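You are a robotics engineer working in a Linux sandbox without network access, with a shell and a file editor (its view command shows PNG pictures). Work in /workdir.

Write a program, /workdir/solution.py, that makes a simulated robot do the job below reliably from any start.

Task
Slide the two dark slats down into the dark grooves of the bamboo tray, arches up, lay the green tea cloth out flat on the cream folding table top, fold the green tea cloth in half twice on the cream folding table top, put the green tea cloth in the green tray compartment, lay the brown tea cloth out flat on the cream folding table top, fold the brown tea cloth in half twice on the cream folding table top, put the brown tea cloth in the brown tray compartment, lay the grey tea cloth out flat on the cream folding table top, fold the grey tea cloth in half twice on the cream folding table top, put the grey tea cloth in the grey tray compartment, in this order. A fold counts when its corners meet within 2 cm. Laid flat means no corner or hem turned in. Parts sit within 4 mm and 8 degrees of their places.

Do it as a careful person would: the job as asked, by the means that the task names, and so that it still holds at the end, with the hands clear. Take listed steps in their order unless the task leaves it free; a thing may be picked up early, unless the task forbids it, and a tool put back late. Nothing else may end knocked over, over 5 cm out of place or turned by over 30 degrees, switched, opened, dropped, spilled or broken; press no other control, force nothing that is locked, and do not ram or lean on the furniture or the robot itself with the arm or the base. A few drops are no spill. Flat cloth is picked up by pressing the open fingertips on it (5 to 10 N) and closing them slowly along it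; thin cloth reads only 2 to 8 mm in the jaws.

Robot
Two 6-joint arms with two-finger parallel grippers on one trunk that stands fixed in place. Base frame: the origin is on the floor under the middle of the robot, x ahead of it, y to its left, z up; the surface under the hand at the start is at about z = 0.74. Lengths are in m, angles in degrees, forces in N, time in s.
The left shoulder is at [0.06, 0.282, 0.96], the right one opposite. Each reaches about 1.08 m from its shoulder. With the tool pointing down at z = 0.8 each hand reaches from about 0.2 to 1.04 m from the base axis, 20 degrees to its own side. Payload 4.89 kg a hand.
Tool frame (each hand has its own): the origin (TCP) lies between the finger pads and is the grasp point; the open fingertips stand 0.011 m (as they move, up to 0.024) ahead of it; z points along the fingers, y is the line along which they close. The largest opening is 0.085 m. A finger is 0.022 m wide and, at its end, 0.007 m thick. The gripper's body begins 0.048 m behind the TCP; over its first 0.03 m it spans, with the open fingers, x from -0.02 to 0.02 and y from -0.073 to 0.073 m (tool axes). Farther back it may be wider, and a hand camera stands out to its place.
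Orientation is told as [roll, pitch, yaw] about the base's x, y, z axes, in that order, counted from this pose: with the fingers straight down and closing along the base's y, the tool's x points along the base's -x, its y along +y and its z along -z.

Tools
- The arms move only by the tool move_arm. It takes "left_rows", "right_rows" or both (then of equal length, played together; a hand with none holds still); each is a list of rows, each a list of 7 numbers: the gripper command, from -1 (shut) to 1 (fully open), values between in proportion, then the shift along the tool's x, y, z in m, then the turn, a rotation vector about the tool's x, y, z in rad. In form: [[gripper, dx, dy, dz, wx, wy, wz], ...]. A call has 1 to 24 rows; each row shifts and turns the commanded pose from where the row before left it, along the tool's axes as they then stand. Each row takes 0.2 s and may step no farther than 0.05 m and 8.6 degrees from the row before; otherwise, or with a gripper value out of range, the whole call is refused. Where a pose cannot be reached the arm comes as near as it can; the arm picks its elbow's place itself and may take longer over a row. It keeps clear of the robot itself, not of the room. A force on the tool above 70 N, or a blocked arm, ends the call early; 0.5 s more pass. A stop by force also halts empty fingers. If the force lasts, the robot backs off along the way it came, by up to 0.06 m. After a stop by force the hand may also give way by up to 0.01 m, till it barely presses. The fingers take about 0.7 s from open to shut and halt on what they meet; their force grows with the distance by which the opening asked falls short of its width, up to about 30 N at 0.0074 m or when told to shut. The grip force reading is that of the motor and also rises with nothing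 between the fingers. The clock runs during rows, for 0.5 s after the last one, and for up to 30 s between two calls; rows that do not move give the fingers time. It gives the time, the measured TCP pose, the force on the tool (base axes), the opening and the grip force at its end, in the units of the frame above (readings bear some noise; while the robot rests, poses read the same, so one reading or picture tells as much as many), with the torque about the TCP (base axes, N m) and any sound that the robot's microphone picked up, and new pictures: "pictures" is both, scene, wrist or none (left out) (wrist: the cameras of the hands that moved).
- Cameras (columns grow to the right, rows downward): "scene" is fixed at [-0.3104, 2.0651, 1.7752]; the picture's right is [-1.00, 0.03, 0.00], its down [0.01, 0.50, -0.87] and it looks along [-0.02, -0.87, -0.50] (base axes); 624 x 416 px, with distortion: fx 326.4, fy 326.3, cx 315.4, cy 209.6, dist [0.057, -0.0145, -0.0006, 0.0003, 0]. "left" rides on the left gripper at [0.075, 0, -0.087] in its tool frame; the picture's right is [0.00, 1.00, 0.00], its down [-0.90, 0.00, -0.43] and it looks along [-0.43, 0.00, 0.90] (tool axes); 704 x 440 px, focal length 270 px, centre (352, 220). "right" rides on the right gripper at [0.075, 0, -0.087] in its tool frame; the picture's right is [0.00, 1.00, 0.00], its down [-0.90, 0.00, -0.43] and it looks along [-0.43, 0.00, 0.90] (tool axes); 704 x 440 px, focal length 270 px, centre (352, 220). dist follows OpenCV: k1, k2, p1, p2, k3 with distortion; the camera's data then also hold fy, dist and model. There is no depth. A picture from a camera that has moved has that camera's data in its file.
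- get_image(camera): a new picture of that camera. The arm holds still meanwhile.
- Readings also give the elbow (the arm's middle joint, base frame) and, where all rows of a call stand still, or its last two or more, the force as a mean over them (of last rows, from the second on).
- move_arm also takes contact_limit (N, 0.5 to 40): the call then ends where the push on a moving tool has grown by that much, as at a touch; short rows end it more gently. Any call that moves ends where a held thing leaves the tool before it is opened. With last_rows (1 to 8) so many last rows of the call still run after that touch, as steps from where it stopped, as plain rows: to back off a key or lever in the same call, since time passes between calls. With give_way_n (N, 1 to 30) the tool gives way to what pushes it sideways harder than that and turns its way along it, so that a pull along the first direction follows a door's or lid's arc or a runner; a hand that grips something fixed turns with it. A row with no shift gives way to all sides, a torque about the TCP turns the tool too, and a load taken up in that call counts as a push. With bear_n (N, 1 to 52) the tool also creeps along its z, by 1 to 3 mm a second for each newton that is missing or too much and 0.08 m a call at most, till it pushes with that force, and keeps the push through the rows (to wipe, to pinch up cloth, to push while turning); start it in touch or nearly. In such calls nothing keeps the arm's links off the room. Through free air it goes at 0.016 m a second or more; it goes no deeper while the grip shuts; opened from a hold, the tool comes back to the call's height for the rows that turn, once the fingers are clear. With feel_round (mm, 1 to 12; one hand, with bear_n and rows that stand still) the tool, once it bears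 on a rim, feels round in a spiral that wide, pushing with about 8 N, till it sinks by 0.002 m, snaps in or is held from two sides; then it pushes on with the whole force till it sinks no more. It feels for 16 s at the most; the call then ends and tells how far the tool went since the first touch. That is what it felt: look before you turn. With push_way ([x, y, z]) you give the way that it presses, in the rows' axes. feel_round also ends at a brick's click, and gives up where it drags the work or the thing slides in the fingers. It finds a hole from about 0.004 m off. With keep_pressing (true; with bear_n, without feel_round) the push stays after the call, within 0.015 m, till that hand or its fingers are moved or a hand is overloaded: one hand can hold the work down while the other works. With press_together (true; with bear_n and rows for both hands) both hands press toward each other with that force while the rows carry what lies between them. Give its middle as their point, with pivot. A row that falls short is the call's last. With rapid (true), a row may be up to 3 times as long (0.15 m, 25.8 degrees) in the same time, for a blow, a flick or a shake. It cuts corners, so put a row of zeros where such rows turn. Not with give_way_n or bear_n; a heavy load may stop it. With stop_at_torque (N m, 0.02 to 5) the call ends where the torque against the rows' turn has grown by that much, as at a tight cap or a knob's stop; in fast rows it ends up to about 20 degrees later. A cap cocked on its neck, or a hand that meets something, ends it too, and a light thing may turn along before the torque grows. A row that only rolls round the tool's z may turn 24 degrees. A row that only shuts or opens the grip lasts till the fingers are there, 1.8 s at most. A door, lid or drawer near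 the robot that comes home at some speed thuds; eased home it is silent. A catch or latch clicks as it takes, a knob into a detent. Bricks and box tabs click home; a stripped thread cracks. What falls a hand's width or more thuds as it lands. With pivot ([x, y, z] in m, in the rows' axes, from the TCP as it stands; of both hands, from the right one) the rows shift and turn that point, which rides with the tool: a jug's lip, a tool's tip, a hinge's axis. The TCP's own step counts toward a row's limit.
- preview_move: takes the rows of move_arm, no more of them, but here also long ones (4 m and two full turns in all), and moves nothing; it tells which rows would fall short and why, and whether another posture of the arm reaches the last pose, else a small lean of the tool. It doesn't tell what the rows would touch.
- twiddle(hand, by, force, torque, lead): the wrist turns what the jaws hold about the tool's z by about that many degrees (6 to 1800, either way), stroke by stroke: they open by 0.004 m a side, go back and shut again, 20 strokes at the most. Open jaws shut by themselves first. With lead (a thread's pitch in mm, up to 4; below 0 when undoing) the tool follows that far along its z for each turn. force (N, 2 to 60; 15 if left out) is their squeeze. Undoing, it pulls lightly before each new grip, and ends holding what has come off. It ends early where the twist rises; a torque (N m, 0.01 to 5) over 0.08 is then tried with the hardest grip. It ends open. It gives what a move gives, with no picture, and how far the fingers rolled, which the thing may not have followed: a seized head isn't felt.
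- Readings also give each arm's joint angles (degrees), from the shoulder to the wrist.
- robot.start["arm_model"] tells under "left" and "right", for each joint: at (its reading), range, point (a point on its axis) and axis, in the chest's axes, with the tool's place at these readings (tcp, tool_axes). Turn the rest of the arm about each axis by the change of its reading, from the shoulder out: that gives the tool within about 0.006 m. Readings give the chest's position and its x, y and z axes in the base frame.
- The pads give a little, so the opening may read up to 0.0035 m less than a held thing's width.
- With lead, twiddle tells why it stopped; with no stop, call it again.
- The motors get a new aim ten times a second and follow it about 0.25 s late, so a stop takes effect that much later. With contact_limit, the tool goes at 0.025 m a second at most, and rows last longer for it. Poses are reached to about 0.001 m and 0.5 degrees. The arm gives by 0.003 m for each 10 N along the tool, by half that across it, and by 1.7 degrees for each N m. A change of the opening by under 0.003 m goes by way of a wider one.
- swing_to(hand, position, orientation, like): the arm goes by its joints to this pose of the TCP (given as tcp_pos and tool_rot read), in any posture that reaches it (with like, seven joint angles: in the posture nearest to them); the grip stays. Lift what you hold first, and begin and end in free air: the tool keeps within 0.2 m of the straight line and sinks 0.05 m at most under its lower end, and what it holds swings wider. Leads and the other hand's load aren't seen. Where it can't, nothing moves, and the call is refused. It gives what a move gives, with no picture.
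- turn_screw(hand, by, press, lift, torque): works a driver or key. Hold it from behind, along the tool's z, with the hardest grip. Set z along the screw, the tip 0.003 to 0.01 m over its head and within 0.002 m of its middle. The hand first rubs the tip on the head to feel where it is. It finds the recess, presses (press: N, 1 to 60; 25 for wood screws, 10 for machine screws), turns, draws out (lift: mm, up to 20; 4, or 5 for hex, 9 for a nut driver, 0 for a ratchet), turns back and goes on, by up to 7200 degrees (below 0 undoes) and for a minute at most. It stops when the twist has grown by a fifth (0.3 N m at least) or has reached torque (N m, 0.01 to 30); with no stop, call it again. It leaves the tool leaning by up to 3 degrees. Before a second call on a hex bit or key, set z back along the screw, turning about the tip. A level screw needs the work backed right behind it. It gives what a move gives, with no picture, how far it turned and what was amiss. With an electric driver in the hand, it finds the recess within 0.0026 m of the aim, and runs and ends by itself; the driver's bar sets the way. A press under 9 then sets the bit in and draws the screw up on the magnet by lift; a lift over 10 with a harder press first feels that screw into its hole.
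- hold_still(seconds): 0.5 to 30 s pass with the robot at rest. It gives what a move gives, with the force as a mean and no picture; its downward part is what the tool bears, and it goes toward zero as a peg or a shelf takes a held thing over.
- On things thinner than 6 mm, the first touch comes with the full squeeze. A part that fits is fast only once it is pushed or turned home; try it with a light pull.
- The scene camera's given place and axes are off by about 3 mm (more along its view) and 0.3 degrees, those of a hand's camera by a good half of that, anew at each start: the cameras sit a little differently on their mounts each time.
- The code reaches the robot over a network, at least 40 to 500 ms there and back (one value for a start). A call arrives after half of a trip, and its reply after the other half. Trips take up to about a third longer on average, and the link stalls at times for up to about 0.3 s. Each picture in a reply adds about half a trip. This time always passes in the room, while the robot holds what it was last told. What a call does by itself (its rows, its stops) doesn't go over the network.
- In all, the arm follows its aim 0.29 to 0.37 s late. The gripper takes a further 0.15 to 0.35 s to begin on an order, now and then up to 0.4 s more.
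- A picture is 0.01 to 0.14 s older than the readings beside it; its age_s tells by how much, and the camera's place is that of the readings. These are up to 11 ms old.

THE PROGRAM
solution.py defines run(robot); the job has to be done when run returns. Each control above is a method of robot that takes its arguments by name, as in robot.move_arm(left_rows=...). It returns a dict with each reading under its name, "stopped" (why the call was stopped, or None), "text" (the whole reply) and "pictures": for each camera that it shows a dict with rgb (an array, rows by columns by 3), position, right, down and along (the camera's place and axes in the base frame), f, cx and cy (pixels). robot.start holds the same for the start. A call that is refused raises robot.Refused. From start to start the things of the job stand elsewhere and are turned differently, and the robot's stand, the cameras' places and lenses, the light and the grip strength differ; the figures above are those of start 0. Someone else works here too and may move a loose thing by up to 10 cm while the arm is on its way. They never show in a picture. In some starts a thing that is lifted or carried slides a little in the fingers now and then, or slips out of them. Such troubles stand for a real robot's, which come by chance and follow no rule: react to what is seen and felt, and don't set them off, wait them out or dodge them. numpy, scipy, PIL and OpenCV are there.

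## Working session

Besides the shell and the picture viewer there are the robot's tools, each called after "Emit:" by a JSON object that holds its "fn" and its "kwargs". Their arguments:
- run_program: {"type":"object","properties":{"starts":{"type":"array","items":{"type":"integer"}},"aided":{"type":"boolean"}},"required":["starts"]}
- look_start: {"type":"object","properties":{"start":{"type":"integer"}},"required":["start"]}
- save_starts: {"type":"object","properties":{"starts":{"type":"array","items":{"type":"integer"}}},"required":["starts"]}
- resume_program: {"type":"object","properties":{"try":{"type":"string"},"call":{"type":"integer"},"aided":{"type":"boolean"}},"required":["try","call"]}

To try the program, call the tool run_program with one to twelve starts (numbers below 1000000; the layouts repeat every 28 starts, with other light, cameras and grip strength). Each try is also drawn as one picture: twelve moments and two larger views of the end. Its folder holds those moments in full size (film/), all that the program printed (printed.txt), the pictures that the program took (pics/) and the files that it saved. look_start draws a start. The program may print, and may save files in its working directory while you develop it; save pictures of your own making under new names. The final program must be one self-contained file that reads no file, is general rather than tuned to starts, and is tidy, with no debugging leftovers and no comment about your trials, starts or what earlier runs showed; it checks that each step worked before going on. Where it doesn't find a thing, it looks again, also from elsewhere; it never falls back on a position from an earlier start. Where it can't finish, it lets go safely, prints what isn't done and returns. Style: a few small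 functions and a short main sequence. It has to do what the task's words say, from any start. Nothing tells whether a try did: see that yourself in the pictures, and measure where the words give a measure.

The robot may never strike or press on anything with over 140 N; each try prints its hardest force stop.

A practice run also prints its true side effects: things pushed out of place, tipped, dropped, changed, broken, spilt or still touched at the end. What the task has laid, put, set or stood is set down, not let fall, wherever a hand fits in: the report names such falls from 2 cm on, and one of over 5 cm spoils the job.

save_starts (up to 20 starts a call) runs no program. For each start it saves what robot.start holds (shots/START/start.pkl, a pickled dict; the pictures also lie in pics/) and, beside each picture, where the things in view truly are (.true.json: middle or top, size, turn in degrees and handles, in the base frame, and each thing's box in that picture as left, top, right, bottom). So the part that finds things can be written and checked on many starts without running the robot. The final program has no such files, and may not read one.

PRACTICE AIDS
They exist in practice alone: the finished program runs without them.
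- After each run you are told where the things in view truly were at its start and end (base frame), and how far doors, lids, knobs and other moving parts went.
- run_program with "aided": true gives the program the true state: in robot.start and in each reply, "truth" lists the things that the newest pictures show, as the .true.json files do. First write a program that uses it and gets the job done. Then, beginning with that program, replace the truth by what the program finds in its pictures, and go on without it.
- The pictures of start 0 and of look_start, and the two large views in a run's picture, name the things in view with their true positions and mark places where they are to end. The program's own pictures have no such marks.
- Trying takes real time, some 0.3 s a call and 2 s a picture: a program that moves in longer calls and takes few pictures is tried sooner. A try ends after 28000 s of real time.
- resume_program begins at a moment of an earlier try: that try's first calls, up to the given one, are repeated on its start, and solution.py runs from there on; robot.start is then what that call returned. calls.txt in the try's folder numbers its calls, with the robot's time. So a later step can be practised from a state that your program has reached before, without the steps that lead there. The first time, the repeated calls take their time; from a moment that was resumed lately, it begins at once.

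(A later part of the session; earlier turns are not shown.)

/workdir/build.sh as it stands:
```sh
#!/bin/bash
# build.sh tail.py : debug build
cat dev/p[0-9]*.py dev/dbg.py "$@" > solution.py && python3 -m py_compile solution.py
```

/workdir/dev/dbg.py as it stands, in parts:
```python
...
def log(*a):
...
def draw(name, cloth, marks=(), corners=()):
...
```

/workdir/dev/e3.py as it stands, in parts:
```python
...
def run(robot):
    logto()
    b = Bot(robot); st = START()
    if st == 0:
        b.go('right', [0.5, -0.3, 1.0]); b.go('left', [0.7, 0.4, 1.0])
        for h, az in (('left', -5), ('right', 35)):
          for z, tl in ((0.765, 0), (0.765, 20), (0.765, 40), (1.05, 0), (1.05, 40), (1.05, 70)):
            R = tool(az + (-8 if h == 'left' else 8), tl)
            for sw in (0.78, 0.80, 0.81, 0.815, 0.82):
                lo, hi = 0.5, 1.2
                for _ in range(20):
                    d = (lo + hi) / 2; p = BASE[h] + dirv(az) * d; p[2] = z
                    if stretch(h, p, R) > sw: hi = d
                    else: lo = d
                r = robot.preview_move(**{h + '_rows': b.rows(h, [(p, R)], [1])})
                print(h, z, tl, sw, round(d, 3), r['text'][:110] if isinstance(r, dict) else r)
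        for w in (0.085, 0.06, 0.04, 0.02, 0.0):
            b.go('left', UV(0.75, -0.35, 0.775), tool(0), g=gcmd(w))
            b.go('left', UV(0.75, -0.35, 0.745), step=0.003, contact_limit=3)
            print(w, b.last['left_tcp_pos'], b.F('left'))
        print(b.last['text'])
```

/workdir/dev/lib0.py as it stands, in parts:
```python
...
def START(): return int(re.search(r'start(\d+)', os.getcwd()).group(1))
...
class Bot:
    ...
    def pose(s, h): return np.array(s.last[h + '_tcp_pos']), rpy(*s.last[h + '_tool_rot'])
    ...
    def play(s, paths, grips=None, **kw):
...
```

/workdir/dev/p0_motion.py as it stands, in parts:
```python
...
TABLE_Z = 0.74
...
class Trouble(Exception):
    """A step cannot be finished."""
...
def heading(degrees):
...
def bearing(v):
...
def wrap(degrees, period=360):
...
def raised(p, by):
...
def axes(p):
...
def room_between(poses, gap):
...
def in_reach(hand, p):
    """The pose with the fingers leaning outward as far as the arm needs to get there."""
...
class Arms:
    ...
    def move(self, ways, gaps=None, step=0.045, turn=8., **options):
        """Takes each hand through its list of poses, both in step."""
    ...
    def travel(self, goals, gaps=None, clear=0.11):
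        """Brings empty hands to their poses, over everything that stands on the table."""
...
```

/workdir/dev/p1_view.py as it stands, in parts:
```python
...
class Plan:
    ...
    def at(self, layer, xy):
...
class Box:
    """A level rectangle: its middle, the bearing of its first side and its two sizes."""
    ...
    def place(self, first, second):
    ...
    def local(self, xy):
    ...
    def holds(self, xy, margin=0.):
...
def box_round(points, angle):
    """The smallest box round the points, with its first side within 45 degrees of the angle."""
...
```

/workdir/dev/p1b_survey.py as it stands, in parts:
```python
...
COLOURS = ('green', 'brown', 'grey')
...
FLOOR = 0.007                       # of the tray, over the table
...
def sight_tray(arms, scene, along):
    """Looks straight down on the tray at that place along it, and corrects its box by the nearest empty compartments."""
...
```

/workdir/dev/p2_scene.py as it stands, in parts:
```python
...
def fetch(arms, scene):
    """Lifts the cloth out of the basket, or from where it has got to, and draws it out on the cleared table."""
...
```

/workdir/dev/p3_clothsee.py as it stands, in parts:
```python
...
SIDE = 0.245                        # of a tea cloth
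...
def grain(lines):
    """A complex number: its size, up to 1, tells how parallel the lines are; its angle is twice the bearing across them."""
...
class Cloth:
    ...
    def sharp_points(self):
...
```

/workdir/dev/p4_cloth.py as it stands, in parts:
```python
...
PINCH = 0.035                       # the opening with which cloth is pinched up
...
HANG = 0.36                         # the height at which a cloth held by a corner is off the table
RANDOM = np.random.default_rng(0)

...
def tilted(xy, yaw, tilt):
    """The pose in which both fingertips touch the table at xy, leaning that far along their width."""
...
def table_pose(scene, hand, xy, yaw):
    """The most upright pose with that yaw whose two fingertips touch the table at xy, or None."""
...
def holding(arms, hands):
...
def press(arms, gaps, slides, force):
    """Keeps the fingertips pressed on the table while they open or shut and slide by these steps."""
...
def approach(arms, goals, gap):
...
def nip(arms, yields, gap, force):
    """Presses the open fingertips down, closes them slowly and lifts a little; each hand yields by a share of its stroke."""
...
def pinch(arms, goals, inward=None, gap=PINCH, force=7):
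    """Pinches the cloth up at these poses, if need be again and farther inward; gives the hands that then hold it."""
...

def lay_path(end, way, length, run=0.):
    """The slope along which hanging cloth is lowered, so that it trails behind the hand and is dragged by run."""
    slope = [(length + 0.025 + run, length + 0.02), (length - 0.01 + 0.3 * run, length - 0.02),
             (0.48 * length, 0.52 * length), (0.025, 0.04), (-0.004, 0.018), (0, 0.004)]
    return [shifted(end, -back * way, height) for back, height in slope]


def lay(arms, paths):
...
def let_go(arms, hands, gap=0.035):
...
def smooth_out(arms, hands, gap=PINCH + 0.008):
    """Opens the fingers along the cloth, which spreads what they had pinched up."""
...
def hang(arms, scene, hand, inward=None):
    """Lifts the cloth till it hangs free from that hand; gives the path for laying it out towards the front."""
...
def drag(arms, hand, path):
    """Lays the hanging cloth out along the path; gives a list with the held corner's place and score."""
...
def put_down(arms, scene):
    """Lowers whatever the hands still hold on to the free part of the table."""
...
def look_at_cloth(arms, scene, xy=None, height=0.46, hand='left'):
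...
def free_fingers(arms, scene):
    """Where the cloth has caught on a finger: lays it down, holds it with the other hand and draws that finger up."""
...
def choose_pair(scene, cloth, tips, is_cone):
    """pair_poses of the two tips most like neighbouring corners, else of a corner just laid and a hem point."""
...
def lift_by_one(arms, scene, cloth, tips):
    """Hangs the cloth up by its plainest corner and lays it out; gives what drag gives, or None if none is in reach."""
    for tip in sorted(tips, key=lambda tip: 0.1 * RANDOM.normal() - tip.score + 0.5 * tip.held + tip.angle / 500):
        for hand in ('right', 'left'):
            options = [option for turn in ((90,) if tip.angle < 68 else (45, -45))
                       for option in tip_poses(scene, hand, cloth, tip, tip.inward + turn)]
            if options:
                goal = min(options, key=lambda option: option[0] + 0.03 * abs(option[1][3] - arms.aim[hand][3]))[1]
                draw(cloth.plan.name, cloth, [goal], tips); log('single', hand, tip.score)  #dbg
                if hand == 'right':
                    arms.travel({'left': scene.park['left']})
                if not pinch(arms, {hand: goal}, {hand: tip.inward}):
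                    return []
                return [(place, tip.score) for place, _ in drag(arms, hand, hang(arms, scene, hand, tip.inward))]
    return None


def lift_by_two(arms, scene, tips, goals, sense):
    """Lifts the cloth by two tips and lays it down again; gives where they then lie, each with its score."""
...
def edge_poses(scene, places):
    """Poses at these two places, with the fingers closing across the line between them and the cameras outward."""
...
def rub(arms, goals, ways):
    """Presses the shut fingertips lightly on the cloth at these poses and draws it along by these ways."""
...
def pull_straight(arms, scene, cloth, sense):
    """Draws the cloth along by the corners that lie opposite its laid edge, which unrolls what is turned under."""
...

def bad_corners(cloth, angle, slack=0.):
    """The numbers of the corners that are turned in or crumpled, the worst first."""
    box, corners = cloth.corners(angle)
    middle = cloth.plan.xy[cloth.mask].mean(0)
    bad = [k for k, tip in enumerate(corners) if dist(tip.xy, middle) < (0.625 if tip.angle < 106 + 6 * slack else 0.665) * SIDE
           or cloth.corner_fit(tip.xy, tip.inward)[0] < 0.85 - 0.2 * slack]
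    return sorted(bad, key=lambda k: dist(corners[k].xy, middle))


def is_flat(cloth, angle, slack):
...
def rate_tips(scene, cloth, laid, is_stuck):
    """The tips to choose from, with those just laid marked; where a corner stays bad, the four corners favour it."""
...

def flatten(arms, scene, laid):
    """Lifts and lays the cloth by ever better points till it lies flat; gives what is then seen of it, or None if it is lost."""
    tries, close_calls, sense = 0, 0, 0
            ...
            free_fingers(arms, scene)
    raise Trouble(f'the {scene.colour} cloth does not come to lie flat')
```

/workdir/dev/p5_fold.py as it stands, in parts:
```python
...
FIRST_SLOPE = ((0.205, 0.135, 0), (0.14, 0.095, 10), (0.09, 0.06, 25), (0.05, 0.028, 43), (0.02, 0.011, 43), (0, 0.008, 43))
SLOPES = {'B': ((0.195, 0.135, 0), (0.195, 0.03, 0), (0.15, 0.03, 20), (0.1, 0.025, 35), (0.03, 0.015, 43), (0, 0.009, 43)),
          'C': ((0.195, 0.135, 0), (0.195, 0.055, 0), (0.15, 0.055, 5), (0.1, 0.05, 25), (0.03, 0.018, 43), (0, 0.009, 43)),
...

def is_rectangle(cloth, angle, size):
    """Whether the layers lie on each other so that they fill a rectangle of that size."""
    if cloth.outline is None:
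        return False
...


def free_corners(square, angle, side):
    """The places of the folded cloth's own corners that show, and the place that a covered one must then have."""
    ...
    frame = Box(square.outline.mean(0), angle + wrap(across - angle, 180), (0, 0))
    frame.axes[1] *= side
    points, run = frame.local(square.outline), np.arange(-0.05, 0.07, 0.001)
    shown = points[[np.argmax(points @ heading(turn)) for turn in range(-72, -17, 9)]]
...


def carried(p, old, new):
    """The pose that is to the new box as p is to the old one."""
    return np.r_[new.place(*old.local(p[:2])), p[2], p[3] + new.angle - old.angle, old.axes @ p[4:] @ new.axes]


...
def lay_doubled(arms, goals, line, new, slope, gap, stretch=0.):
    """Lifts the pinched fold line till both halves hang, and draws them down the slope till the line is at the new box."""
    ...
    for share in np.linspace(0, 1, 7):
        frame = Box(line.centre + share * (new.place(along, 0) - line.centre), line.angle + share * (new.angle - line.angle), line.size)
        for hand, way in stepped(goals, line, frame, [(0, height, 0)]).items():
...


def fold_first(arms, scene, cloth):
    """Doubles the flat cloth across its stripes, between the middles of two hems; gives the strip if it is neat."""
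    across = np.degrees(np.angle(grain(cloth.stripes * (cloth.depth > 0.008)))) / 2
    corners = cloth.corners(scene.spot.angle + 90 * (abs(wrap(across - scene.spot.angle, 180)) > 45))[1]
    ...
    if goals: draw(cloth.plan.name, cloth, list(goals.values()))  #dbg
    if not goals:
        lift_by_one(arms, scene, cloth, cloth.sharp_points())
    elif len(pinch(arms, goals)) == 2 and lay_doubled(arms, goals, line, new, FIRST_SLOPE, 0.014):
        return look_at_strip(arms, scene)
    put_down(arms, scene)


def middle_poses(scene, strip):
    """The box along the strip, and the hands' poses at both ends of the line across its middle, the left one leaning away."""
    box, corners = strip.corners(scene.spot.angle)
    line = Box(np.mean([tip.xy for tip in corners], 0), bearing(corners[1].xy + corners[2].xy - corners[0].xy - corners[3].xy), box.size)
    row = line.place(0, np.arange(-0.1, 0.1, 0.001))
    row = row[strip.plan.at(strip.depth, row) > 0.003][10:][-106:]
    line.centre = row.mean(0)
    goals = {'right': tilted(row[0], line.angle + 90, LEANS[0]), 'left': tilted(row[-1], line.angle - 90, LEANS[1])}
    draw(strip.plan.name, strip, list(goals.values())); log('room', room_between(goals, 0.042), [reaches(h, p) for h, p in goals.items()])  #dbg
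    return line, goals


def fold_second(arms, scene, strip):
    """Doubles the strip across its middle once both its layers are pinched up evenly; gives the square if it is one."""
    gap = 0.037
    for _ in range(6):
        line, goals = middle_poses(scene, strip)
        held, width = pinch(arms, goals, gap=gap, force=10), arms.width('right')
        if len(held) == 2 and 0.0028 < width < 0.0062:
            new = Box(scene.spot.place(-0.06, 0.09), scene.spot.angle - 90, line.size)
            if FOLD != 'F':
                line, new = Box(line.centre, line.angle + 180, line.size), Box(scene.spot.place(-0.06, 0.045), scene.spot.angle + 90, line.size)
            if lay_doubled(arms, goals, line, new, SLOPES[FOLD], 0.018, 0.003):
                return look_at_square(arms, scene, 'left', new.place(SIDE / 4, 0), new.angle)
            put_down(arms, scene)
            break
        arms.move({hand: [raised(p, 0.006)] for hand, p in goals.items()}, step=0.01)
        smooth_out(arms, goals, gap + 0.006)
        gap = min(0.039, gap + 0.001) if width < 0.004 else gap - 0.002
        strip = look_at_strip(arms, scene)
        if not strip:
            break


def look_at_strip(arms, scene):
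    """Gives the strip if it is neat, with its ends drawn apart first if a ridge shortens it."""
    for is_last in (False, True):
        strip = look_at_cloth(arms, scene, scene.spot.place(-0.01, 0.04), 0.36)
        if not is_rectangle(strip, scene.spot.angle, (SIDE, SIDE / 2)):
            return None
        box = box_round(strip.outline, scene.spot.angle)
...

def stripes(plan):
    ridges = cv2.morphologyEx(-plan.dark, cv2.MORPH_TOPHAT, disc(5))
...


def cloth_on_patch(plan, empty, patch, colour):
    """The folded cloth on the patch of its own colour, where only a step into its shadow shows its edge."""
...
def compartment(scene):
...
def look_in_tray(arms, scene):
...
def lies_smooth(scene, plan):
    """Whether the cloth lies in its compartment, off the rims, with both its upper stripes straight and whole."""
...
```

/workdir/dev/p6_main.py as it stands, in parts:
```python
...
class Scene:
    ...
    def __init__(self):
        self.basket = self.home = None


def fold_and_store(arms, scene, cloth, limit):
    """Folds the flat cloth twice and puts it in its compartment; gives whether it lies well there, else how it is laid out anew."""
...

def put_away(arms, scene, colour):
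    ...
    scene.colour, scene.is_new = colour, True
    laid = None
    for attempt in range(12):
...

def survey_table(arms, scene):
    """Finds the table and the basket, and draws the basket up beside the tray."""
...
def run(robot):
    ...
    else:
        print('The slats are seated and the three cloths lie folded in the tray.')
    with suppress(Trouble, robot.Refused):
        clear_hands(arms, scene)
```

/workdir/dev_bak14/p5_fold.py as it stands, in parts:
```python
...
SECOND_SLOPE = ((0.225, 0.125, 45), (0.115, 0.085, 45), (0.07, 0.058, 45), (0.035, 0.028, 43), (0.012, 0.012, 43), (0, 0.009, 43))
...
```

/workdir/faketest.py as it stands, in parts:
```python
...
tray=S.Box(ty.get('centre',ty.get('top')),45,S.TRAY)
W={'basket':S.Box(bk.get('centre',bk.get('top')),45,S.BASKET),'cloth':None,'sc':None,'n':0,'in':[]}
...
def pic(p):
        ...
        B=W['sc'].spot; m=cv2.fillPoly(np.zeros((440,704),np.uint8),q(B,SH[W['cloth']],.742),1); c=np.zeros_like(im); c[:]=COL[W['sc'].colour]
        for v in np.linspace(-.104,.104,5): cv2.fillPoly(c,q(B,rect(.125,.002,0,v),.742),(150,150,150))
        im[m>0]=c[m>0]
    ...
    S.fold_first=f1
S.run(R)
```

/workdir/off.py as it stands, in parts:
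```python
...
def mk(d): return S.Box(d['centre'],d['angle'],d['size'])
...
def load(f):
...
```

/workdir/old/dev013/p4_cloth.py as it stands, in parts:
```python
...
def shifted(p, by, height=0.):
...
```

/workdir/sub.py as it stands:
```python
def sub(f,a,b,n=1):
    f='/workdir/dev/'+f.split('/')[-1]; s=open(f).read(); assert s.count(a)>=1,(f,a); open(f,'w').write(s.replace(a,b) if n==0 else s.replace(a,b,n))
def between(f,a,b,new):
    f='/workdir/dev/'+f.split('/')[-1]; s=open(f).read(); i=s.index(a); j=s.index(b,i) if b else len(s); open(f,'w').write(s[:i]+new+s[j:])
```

```bash
cd /workdir; cp -r dev dev_bak16; python3 - <<'E'
from sub import *
f='p5_fold.py'
between(f,"SLOPES = ",'\n\ndef is_rectangle','''SECOND_SLOPE = ((0.195, 0.135, 0), (0.195, 0.055, 0), (0.15, 0.055, 5), (0.1, 0.05, 25), (0.03, 0.018, 43), (0, 0.009, 43))
CARRY, SHIFT = 'H', 0.003  #dbg
''')
sub(f,'def free_corners(square, angle, side):','def free_corners(square, angle):')
sub(f,'    frame.axes[1] *= side\n','    frame.axes[1] *= -1\n')
between(f,'def fold_first','    across = np.degrees(np.angle(grain(cloth.stripes * (cloth.depth > 0.008','''def fold_first(arms, scene, cloth):
    """Doubles the flat cloth across its stripes, between the middles of two hems; gives the strip if it is one."""
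''')
between(f,'def middle_poses','def stripes(plan)','''def middle_poses(scene, strip):
    """The box along the strip towards its upper half to be, and the hands' poses at both ends of the line across it."""
    box, corners = strip.corners(scene.spot.angle)
    line = Box(np.mean([tip.xy for tip in corners], 0), bearing(corners[0].xy + corners[3].xy - corners[1].xy - corners[2].xy), box.size)
    row = line.place(-SHIFT, np.arange(0.1, -0.1, -0.001))
    row = row[strip.plan.at(strip.depth, row) > 0.003][10:][-106:]
    line.centre = row.mean(0)
    goals = {'right': tilted(row[0], line.angle % 360 - 90, 3), 'left': tilted(row[-1], line.angle % 360 - 270, 15)}
    draw(strip.plan.name, strip, list(goals.values()))  #dbg
    return line, goals


def fold_second(arms, scene, strip):
    """Pinches up both layers across the strip's middle and draws the halves in over the table's edge; gives the square."""
    gap, new = 0.037, Box(scene.spot.place(-0.06, 0.045), scene.spot.angle + 90, strip.box.size)
    for _ in range(6):
        line, goals = middle_poses(scene, strip)
        held, width = pinch(arms, goals, gap=gap, force=10), arms.width('right')
        if len(held) == 2 and 0.0028 < width < 0.0062:
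            if lay_doubled(arms, goals, line, new, SECOND_SLOPE, 0.018, 0.003):
                return look_at_square(arms, scene, 'left', new.place(SIDE / 4, 0), new.angle)
            raise Untidy()
        arms.move({hand: [raised(p, 0.006)] for hand, p in goals.items()}, step=0.01)
        smooth_out(arms, goals, gap + 0.006)
        gap = min(0.038, gap + 0.001) if width < 0.004 else gap - 0.002
        strip = look_at_strip(arms, scene)
    raise Untidy(strip)


def look_at_strip(arms, scene):
    """Gives the strip if its corners meet, with its ends drawn apart first if a ridge shortens it."""
    for is_last in (False, True):
        strip = look_at_cloth(arms, scene, scene.spot.place(-0.01, 0.04), 0.36)
        box = strip.box = filled_box(strip, scene.spot.angle, (SIDE, SIDE / 2))
        strip.corner = strip.corners(box.angle)[1][3].xy + 0.01 * box.axes[1]
        short, reach = SIDE + 0.008 - box.size[0], box.size[0] / 2 - 0.025
        goals = edge_poses(scene, {'right': box.place(-reach, -0.015), 'left': box.place(reach, -0.015)})
        if is_last or short < 0.006 or not goals:
            return approved(arms, scene, strip, 2 * max(box.size - (SIDE + 0.005, SIDE / 2 + 0.005)))
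        log('stretch', short)  #dbg
        rub(arms, goals, {'right': -(short / 2 + 0.003) * box.axes[0], 'left': (short / 2 + 0.003) * box.axes[0]})


def approved(arms, scene, cloth, apart):
    """Gives the folded cloth back if its corners, that far apart, meet, or if there is no time left to do it over."""
    log(cloth.plan.name, 'SPREAD', round(cloth.box.angle), round(cloth.box.size[0], 2), round(apart * 1000))  #dbg
    scene.apart = max(scene.apart, apart)
    if apart > MEET and spare_time(arms, scene) > 0:
        raise Untidy(cloth)
    return cloth


def measured(arms, scene, square, angle):
    """Gives the square if its corners meet, with its box, whose first side runs from the last fold to the hems."""
    square.box = filled_box(square, angle, (SIDE / 2, SIDE / 2))
    corners = free_corners(square, angle)
    square.corner = corners[-1]
    return approved(arms, scene, square, np.linalg.norm(corners[:, None] - corners, axis=2).max())


def look_at_square(arms, scene, hand, xy, angle):
    return measured(arms, scene, look_at_cloth(arms, scene, xy, 0.28, hand), angle)


def open_out(arms, scene, cloth):
    """Lifts the folded cloth by its uppermost corner and draws it out on the table again; gives what drag gives."""
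    box, is_in_tray = cloth.box, scene.tray.holds(cloth.box.centre)
    xy, inward = cloth.corner - np.sign(box.local(cloth.corner)) * (0.027, 0.016) @ box.axes, bearing(box.centre - cloth.corner)
    if is_in_tray:
        box = compartment(scene)
        xy = box.place(*np.clip(box.local(xy), -0.05, 0.05))
    arms.travel({'left': scene.park['left']})
    goal = pose(xy, 0.004 + FLOOR * is_in_tray, wrap(box.angle - 90, 180))
    draw(cloth.plan.name, cloth, [goal]); log('OPENOUT')  #dbg
    if pinch_top(arms, 'right', goal, inward, 0.029, 4.5):
        return drag(arms, 'right', hang(arms, scene, 'right', inward))
    return None if is_in_tray else []


def slide_square(arms, scene, square):
    """Slides the square under two fingertips till its last fold faces its compartment; gives what is then seen of it."""
    approach(arms, {'right': pose(square.box.centre, -0.003, square.box.angle)}, 0.07)
    press(arms, 0.07, {'right': np.zeros((8, 2))}, 4)
    start = arms.aim['right']
    end = in_reach('right', pose(compartment(scene).place(0.205, 0), start[2] - TABLE_Z, scene.tray.angle))
    arms.play({'right': np.linspace(start, end, 25)[1:]}, bear_n=4)
    return look_at_square(arms, scene, 'right', end[:2], scene.tray.angle)


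def take_folded(arms, scene, square):
    """Pins the folded cloth with one finger, scoops up its last fold with the other and lifts it by all its layers."""
    gap = 0.03
    for tries in range(6):
        box = square.box
        row = box.place(np.arange(-0.1, 0.1, 0.001), 0)
        edge = row[square.plan.at(square.depth, row) > 0.0005][0]
        goal = pose(edge + (gap / 2 - 0.004) * box.axes[0], 0.003, box.angle - 90, 5 * box.axes[0])
        draw(square.plan.name, square, [goal]); log('scoop', gap)  #dbg
        approach(arms, {'right': goal}, gap)
        nip(arms, {'right': 0.5 * box.axes[0]}, gap, 8)
        width = arms.width('right')
        if 0.0026 < width < (0.0055 if tries < 3 else 0.008):
            arms.move({'right': [raised(arms.aim['right'], 0.125)]}, step=0.025)
            return
        low = raised(arms.aim['right'], -0.018)
        arms.move({'right': [low]}, step=0.01)
        arms.play({'right': [shifted(low, -share * gap / 2 * box.axes[0]) for share in (0, 0, 0.25, 0.5, 0.75, 1)]},
                  {'right': gap * np.array([0.25, 0.5, 0.75, 1, 1, 1])})
        gap += 0.002 if width < 0.004 else -0.003
        square = look_at_square(arms, scene, 'right', box.centre, box.angle)
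    raise Untidy(square)


def put_in_tray(arms, scene):
    """Draws the hanging square over the tray's rim into its compartment, with the fingers trailing."""
    patch = compartment(scene)
    path = [pose(patch.place(across, -0.003), height, patch.angle - 90, lean * patch.axes[0]) for across, height, lean in TRAY_SLOPE]
    if arms.move({'right': path[:1]}, step=0.02, turn=6, rest=4) and lay(arms, {'right': path}) and holding(arms, ['right']):
        let_go(arms, ['right'], 0.018)
        arms.move({'right': [shifted(path[-1], -0.015 * patch.axes[0], 0.02)]}, step=0.01)
    else:
        raise Untidy()


''')
sub(f,"CARRY, SHIFT =","""TRAY_SLOPE = ((0.135, 0.155, 0), (0.125, 0.135, 0), (0.08, 0.11, 7), (0.025, 0.07, 13), (-0.02, 0.038, 20), (-0.04, 0.024, 20),
              (-0.038, 0.016, 20))
MEET = 0.0205                       # the corners of a fold lie nearer to each other than this
CARRY, SHIFT =""")
between(f,'def is_rectangle','def free_corners','''class Untidy(Exception):
    """The cloth has to be laid out anew; cloth is what was seen of it, if it still lies folded."""

    def __init__(self, cloth=None):
        self.cloth = cloth


def filled_box(cloth, angle, size):
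    """The box round the folded cloth, which has to be of about that size and well filled."""
    box = cloth.outline is not None and box_round(cloth.outline, angle)
    if box: log('rect?', (box.size * 1000).round(), round(box.angle), cloth.area / box.size.prod())  #dbg
    if not box or np.any(np.abs(box.size - size) > 0.035) or cloth.area < 0.75 * box.size.prod():
        raise Untidy()
    return box


''')
between(f,'''    if not goals:
        lift_by_one(arms, scene, cloth, cloth.sharp_points())''','def middle_poses','''    if not goals:
        lift_by_one(arms, scene, cloth, cloth.sharp_points())
    elif len(pinch(arms, goals)) == 2 and lay_doubled(arms, goals, line, new, FIRST_SLOPE, 0.014):
        return look_at_strip(arms, scene)
    raise Untidy()


''')
sub(f,"gives the strip if it is one.","gives the strip.")
sub(f,"line.angle + share * (new.angle - line.angle), line.size)","line.angle + share * wrap(new.angle - line.angle), line.size)")
sub(f,"p[3] + new.angle - old.angle,","p[3] + wrap(new.angle - old.angle),")
f='p4_cloth.py'
sub(f,'def lay_path(','''def pinch_top(arms, hand, goal, inward, gap=PINCH, force=7):
    """Pinches up the uppermost layer, more lightly and farther inward if others come along; True if cloth is held."""
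    for retry in range(3):
        goals = {hand: shifted(goal, 0.005 * retry * heading(inward))}
        if not pinch(arms, goals, {hand: inward}, gap, force) or arms.width(hand) < 0.003 or retry == 2:
            return bool(holding(arms, [hand]))
        arms.move({hand: [raised(goals[hand], 0.006)]}, step=0.01)
        smooth_out(arms, [hand], gap)
        gap, force = min(gap - 0.003, 0.029), 4


def lay_path(''')
sub(f,"if not pinch(arms, {hand: goal}, {hand: tip.inward}):","if not pinch_top(arms, hand, goal, tip.inward):")
sub(f,'def bad_corners(','''def stroke_corner(arms, scene, cloth, k):
    """Holds the cloth down in the middle and strokes outward over that corner, to open what is puckered or turned over."""
    middle, out = cloth.plan.xy[cloth.mask].mean(0), heading(box_round(cloth.outline, scene.spot.angle).angle + 135 - 90 * k)
    hand, other = ('left', 'right') if k in (1, 2) else ('right', 'left')
    places = {hand: middle + (((cloth.outline - middle) @ out).max() - 0.021) * out, other: middle - 0.02 * out}
    goals = {side: table_pose(scene, side, xy, scene.park[side][3]) for side, xy in places.items()}
    if all(p is not None for p in goals.values()) and room_between(goals, 0.) > 0:
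        draw(cloth.plan.name, cloth, list(goals.values())); log('stroke', k)  #dbg
        rub(arms, goals, {hand: 0.055 * out, other: 0 * out})


def bad_corners(''')
between(f,'def flatten(','    raise Trouble(f\'the {scene.colour} cloth does not come to lie flat','''def spare_time(arms, scene):
    """The time left for doing things over, with enough kept back for the cloths that are still to be put away."""
    return ALLOWANCE - arms.reply['time_s'] - 300 * (len(COLOURS) - COLOURS.index(scene.colour))


def smoothed(arms, scene, laid, sense, slack):
    """Looks at the cloth just laid and smooths it if it is nearly flat; gives what is then seen and where its laid points are."""
    cloth, angle = look_at_cloth(arms, scene), scene.spot.angle
    if sense and cloth.area > 0.82 * SIDE ** 2 and not is_flat(cloth, angle, slack):
        pull_straight(arms, scene, cloth, sense)
        laid = [(shifted(place, -sense * 0.03 * scene.spot.axes[1]), score) for place, score in laid]
        cloth = look_at_cloth(arms, scene)
    stroked = []
    while cloth.area > 0.9 * SIDE ** 2 and len(stroked) < 2:
        bad = [k for k in bad_corners(cloth, angle, slack) if k not in stroked]
        if not bad:
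            break
        stroked.append(bad[0])
        stroke_corner(arms, scene, cloth, bad[0])
        cloth = look_at_cloth(arms, scene)
    return cloth, laid


def flatten(arms, scene, laid):
    """Lifts and lays the cloth by ever better points till it lies flat; gives what is then seen of it, or None if it is lost."""
    tries, close_calls, sense = 0, 0, 0
    while arms.reply['time_s'] < ALLOWANCE:
        slack = min(1, 0.3 + close_calls / 3)
        cloth, laid = smoothed(arms, scene, laid, sense, slack)
        if cloth.outline is None or laid is None:
            return None
        share = cloth.area / SIDE ** 2
        scene.was_flat = is_flat(cloth, scene.spot.angle, slack)
        if scene.was_flat or (share > 0.9 and spare_time(arms, scene) < 0):
            return cloth
        check_time(arms)  #dbg
        close_calls += share > 0.9
        is_stuck = share > 0.85 and close_calls > 2 and RANDOM.random() < 0.6
        tips = rate_tips(scene, cloth, laid, is_stuck)
        tries = 0 if share > 0.75 else tries + 1 + (share < 0.5 and len(laid) == 2)
        choice = tries <= 3 and choose_pair(scene, cloth, tips, len(laid) == 1)
        if choice:
            draw(cloth.plan.name, cloth, list(choice[1].values()), tips)  #dbg
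            sense = -1 if is_stuck else choice[2]
            laid = lift_by_two(arms, scene, *choice[:2], sense)
            sense *= len(laid) == 2
        else:
            laid, tries, sense = lift_by_one(arms, scene, cloth, tips), 0, 0
        if not laid:
            free_fingers(arms, scene)
''')
sub(f,"RANDOM = np","ALLOWANCE = 3500                    # s for the whole job\nRANDOM = np")
f='p6_main.py'
between(f,'def fold_and_store','def survey_table','''def store(arms, scene, square):
    """Puts the folded cloth in its compartment and checks how it lies there."""
    arms.travel({'left': scene.park['left']})
    with suppress(Trouble):
        sight_tray(arms, scene, scene.places[scene.colour])
    empty = look_in_tray(arms, scene)
    log(empty.name, 'empty')  #dbg
    take_folded(arms, scene, slide_square(arms, scene, square) if CARRY == 'S' else square)
    put_in_tray(arms, scene)
    plan = look_in_tray(arms, scene)
    smooth = lies_smooth(scene, plan)
    square = measured(arms, scene, cloth_on_patch(plan, empty, compartment(scene), scene.colour), scene.tray.angle)
    if not smooth:
        approved(arms, scene, square, SIDE)


def put_away(arms, scene, colour):
    """Lays that cloth out, folds it twice and puts it in its compartment; what comes out untidy is done again."""
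    scene.colour, scene.is_new, laid = colour, True, None
    while True:
        cloth = flatten(arms, scene, fetch(arms, scene) if laid is None else laid)
        scene.apart, laid = 0., None
        log('FLAT', arms.reply['time_s']); variant()  #dbg
        try:
            if cloth:
                store(arms, scene, fold_second(arms, scene, fold_first(arms, scene, cloth)))
                log('PLACED', arms.reply['time_s'])  #dbg
                return
        except Untidy as untidy:
            laid = open_out(arms, scene, untidy.cloth) if untidy.cloth else put_down(arms, scene)


''')
E
cat > dev/e24.py <<'E'

ORDER = list(range(311, 323))
_run = run
def run(robot):
    global check_time, variant, put_away, approved
    n = ORDER.index(START()) if START() in ORDER else 1
    log(time.ctime()); t0 = time.time(); late = lambda m: time.time() - t0 > m * 60
    def check_time(arms):
        if late(66): raise Trouble('cap')
    away, count, ok = put_away, [0], approved
    def approved(arms, scene, cloth, apart):
        global MEET
        MEET = 0.026 if scene.tray.holds(cloth.box.centre) else 0.0235
        return ok(arms, scene, cloth, apart)
    def variant():
        global CARRY
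        count[0] += 1; CARRY = 'SH'[(n + count[0]) % 2]
        log('VARIANT', 'C', CARRY)
        if late(67): raise Trouble('cap')
    def put_away(arms, scene, colour):
        if late(60): raise Trouble('cap')
        away(arms, scene, colour)
    _run(robot)
    log(time.ctime())
E
./build.sh dev/e24.py
sed -i "s/        for v in np.linspace(-.104,.104,5): cv2.fillPoly(c,q(B,rect(.125,.002,0,v),.742),(150,150,150))/        c0=np.mean(SH['quarter'],0)\n        for r in ([rect(.125,.002,0,v) for v in np.linspace(-.104,.104,5)] if W['cloth']!='quarter' else [rect(.1,.002,c0[0],c0[1]+v) if c0[1]>0.06 else rect(.002,.1,c0[0]+v,c0[1]) for v in(-.012,.04)]): cv2.fillPoly(c,q(B,r,.742),(150,150,150))/" faketest.py
cat >> faketest.py <<'E'
E
python3 - <<'E'
s=open('/workdir/faketest.py').read()
s=s.replace("S.run(R)","""if os.environ.get('REDO'):
    ap=S.approved; cnt=[0]
    def ap2(A,sc,c,a):
        cnt[0]+=1; return ap(A,sc,c,0.05 if cnt[0] in(1,3,6,7) else a)
    S.approved=ap2
    sm=S.smoothed
    def sm2(A,sc,*a):
        c,l=sm(A,sc,*a)
        if W['cloth']=='flat' and not cnt[0]:
            for k in range(4): S.stroke_corner(A,sc,c,k); S.look_at_cloth(A,sc)
        return c,l
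    S.smoothed=sm2
S.run(R)""")
open('/workdir/faketest.py','w').write(s)
E
for s in 311 312; do (mkdir -p /tmp/f/000_start$s; cd /tmp/f/000_start$s; rm -f *; REDO=1 python3 /workdir/faketest.py $((s*13%28)) 2>&1 | tail -8; grep -E "ROOM|VARIANT|OPENOUT|PLACED|SPREAD|stroke" log.txt | cut -c1-120 | tr '\n' '|') > /tmp/f/out$s & done; wait; cat /tmp/f/out311 /tmp/f/out312
```

```text
The slats are seated and the three cloths lie folded in the tray.
  #60 t114 n12 3.3/0s L 0.601 0.310 h0.256 y-45 l0 w2.0 R 0.488 0.198 h0.256 y-45 l0 w2.0 ROOM -0.001|stroke 1|stroke 1|stroke 3|VARIANT C H|k020_left SPREAD 45 0.24 50|OPENOUT|  #170 t354 n12 3.3/0s L 0.601 0.310 h0.256 y-45 l0 w2.0 R 0.488 0.198 h0.256 y-45 l0 w2.0 ROOM -0.001|stroke 1|VARIANT C S|k028_left SPREAD 45 0.24 -5|k030_left SPREAD 135 0.12 50|OPENOUT|  #275 t588 n12 3.3/0s L 0.601 0.310 h0.256 y-45 l0 w2.0 R 0.488 0.198 h0.256 y-45 l0 w2.0 ROOM -0.001|stroke 1|VARIANT C H|k038_left SPREAD 45 0.24 -5|k040_left SPREAD 135 0.12 6|k043_right SPREAD 45 0.13 50|OPENOUT|  #383 t826 n12 3.3/0s L 0.601 0.310 h0.256 y-45 l0 w2.0 R 0.488 0.198 h0.256 y-45 l0 w2.0 ROOM -0.001|stroke 1|VARIANT C S|k051_left SPREAD 45 0.24 50|OPENOUT|  #477 t1042 n12 3.3/0s L 0.601 0.310 h0.256 y-45 l0 w2.0 R 0.488 0.198 h0.256 y-45 l0 w2.0 ROOM -0.001|stroke 1|VARIANT C H|k059_left SPREAD 45 0.24 -5|k061_left SPREAD 135 0.12 6|k064_right SPREAD 45 0.13 5|PLACED 1208.3|  #603 t1310 n12 3.3/0s L 0.601 0.310 h0.256 y-45 l0 w2.0 R 0.488 0.198 h0.256 y-45 l0 w2.0 ROOM -0.001|stroke 1|VARIANT C S|k075_left SPREAD 45 0.24 -5|k077_left SPREAD 135 0.12 6|k080_right SPREAD 45 0.12 8|k081_right SPREAD 45 0.13 5|PLACED 1490.3|  #737 t1598 n12 3.3/0s L 0.600 0.310 h0.256 y-45 l0 w2.0 R 0.488 0.198 h0.256 y-45 l0 w2.0 ROOM -0.001|stroke 1|VARIANT C H|k092_left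 SPREAD 45 0.24 -3|k094_left SPREAD 135 0.12 6|k097_right SPREAD 45 0.13 7|PLACED 1767.9|The slats are seated and the three cloths lie folded in the tray.
stroke 1|stroke 1|stroke 3|VARIANT C S|k019_left SPREAD 45 0.24 50|OPENOUT|stroke 1|VARIANT C H|k027_left SPREAD 45 0.24 -5|k029_left SPREAD 135 0.12 50|OPENOUT|stroke 1|VARIANT C S|k037_left SPREAD 45 0.24 -5|k039_left SPREAD 135 0.12 6|k042_right SPREAD 45 0.12 50|OPENOUT|stroke 1|VARIANT C H|k050_left SPREAD 45 0.24 50|OPENOUT|stroke 1|VARIANT C S|k058_left SPREAD 45 0.24 -5|k060_left SPREAD 135 0.12 6|k063_right SPREAD 45 0.12 8|k064_right SPREAD 45 0.13 5|PLACED 1223.4|stroke 1|VARIANT C H|k075_left SPREAD 45 0.24 -5|k077_left SPREAD 135 0.12 6|k080_right SPREAD 45 0.13 5|PLACED 1492.4|stroke 1|VARIANT C S|k091_left SPREAD 45 0.24 -3|k093_left SPREAD 135 0.12 6|k096_right SPREAD 45 0.12 7|k097_right SPREAD 45 0.13 7|PLACED 1779.5|
```

```bash
cd /workdir; python3 - <<'E'
import off,glob,pickle,numpy as np,types
from solution import *
SC=[]
for d in sorted(glob.glob('runs/02[78]_start*')):
    f=sorted(glob.glob(d+'/*.scene'))[0]; s=pickle.load(open(f,'rb')); SC.append(types.SimpleNamespace(**{k:off.mk(s[k]) for k in ('table','basket','spot','shelf')}))
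for k in range(4):
  for mode in ('park','edge'):
    for pin in (0.02,0.06,0.1):
        R=[];T=[]
        for sc in SC:
            middle,out=sc.spot.place(0.015,0.03),heading(sc.spot.angle+135-90*k)
            hand, other = ('left', 'right') if k in (1, 2) else ('right', 'left')
            pl={hand:middle+0.14*out,other:middle-pin*out}
            g=edge_poses(sc,pl) if mode=='edge' else {h:table_pose(sc,h,xy,sc.spot.angle-180*(h=='left')) for h,xy in pl.items()}
            if g and all(p is not None for p in g.values()): R.append(room_between(g,0)); T.append(max(np.hypot(*p[4:]) for p in g.values()))
        print(k,mode,pin,len(R),len(SC),np.round([min(R),max(R)],3) if R else '',max(T) if T else '')
E
```

```text
0 park 0.02 24 24 [-0.049 -0.041] 0.0
0 park 0.06 24 24 [-0.009 -0.004] 0.0
0 park 0.1 24 24 [0.031 0.035] 0.0
0 edge 0.02 23 24 [-0.073 -0.041] 18.0
0 edge 0.06 23 24 [-0.091 -0.004] 27.0
0 edge 0.1 23 24 [-0.074  0.035] 36.0
1 park 0.02 24 24 [0.05 0.05] 0.0
1 park 0.06 24 24 [0.09 0.09] 0.0
1 park 0.1 24 24 [0.13 0.13] 0.0
1 edge 0.02 24 24 [0.05 0.05] 0.0
1 edge 0.06 24 24 [0.09 0.09] 0.0
1 edge 0.1 24 24 [0.13 0.13] 0.0
2 park 0.02 24 24 [-0.049 -0.043] 0.0
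2 park 0.06 24 24 [-0.009 -0.005] 0.0
2 park 0.1 24 24 [0.031 0.034] 0.0
2 edge 0.02 22 24 [-0.08  -0.043] 15.0
2 edge 0.06 22 24 [-0.055 -0.005] 15.0
2 edge 0.1 22 24 [-0.019  0.034] 15.0
3 park 0.02 24 24 [0.05 0.05] 0.0
3 park 0.06 24 24 [0.09 0.09] 0.0
3 park 0.1 24 24 [0.13 0.13] 0.0
3 edge 0.02 24 24 [0.05 0.05] 0.0
3 edge 0.06 24 24 [0.09 0.09] 0.0
3 edge 0.1 24 24 [0.13 0.13] 0.0
```

```bash
cd /workdir; python3 - <<'E'
from sub import *
f='p4_cloth.py'
sub(f,'''    places = {hand: middle + (((cloth.outline - middle) @ out).max() - 0.021) * out, other: middle - 0.02 * out}
''','''    reach = ((cloth.outline - middle) @ out).max()
    flap = np.clip(0.72 * SIDE - reach, 0.019, 0.04)
    places = {hand: middle + (reach - flap) * out, other: middle - 0.085 * out}
''')
sub(f,"{hand: 0.055 * out, other: 0 * out}","{hand: (2 * flap + 0.016) * out, other: 0 * out}")
sub(f,'''        scene.was_flat = is_flat(cloth, scene.spot.angle, slack)
        if scene.was_flat or''','''        scene.is_neat = is_flat(cloth, scene.spot.angle, slack)
        if scene.is_neat or''')
sub('p5_fold.py',"    scene.apart = max(scene.apart, apart)\n","    scene.is_neat = scene.is_neat and apart <= MEET\n")
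f='p6_main.py'
sub(f,"scene.apart, laid = 0., None","laid = None")
sub(f,"    while True:\n        cloth = flatten","    for _ in range(20):\n        cloth = flatten")
sub(f,"""  #dbg
                return
        except Untidy as untidy:
            laid = open_out(arms, scene, untidy.cloth) if untidy.cloth else put_down(arms, scene)
""","""  #dbg
                scene.rough += [] if scene.is_neat else [colour]
                return
        except Untidy as untidy:
            laid = open_out(arms, scene, untidy.cloth) if untidy.cloth else put_down(arms, scene)
    raise Trouble(f'the {colour} cloth does not come out neatly folded')
""")
sub(f,"        self.basket = self.home = None\n","        self.basket = self.home = None\n        self.rough = []\n")
sub(f,"""    else:
        print('The slats are seated and the three cloths lie folded in the tray.')
""","""    for colour in scene.rough:
        print(f'Not done: the {colour} cloth is in its compartment, but was not laid flat and folded within 2 cm.')
    if not steps and not scene.rough:
        print('The slats are seated and the three cloths lie folded in the tray.')
""")
E
./build.sh dev/e24.py
for s in 311 312; do (mkdir -p /tmp/f/000_start$s; cd /tmp/f/000_start$s; rm -f *; REDO=1 python3 /workdir/faketest.py $((s*11%28)) 2>&1 | tail -8; grep -E "ROOM|VARIANT|OPENOUT|PLACED|stroke" log.txt | cut -c1-120 | tr '\n' '|' | cut -c1-700;  grep -A12 "k0.._left SPREAD 45 0.24 -" log.txt | head -14 | cut -c1-130) > /tmp/f/out$s & done; wait; cat /tmp/f/out311; head -2 /tmp/f/out312; cp -r dev dev_bak17
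```

```text
The slats are seated and the three cloths lie folded in the tray.
stroke 1|stroke 0|stroke 1|stroke 2|stroke 3|VARIANT C H|OPENOUT|stroke 1|VARIANT C S|OPENOUT|stroke 1|VARIANT C H|OPENOUT|stroke 1|VARIANT C S|OPENOUT|stroke 1|VARIANT C H|PLACED 1225.6|stroke 1|VARIANT C S|PLACED 1507.4|stroke 1|VARIANT C H|PLACED 1784.4|
k027_left SPREAD 45 0.24 -5
  #227 t484 n8 2.5/0s R 0.760 0.123 h0.070 y136 l3 w37.0 L 0.695 0.186 h0.070 y-44 l15 w37.0
  #228 t485 n3 1.5/0s R 0.760 0.123 h0.004 y136 l3 w37.0 L 0.695 0.186 h0.007 y-44 l15 w37.0
  #229 t489 n15 3.9/0s R 0.760 0.123 h0.004 y136 l3 w3.0 L 0.695 0.186 h0.007 y-44 l15 w2.0
  #230 t490 n2 1.3/0s R 0.760 0.123 h0.029 y136 l3 w3.0 L 0.695 0.186 h0.032 y-44 l15 w2.0
pinch {'right': 3.0, 'left': 2.0}
  #231 t495 n19 4.7/0s R 0.501 0.207 h0.135 y45 l3 w3.0 L 0.567 0.274 h0.138 y-135 l15 w2.0
HANG2 k028_hang
  #233 t499 n13 3.5/0s R 0.638 0.069 h0.009 y44 l43 w3.0 L 0.705 0.136 h0.012 y-129 l43 w2.0
  #234 t501 n5 1.9/0s R 0.634 0.074 h0.016 y44 l43 w18.0 L 0.700 0.140 h0.018 y-129 l43 w18.0
  #235 t503 n7 2.3/0s R 0.667 0.041 h0.035 y44 l43 w18.0 L 0.733 0.107 h0.038 y-129 l34 w18.0
  #236 t504 n2 1.3/0s L 0.733 0.107 h0.110 y-129 l31 w18.0 R 0.667 0.041 h0.110 y44 l43 w18.0
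  #237 t506 n5 1.9/0s L 0.591 0.109 h0.158 y-135 l10 w85.0 R 0.592 -0.154 h0.130 y45 l0 w18.0
--
The slats are seated and the three cloths lie folded in the tray.
stroke 1|stroke 0|stroke 1|stroke 2|stroke 3|VARIANT C S|OPENOUT|stroke 1|VARIANT C H|OPENOUT|stroke 1|VARIANT C S|OPENOUT|stroke 1|VARIANT C H|OPENOUT|stroke 1|VARIANT C S|PLACED 1243.7|stroke 1|VARIANT C H|PLACED 1512.5|stroke 1|VARIANT C S|PLACED 1801.7|
```

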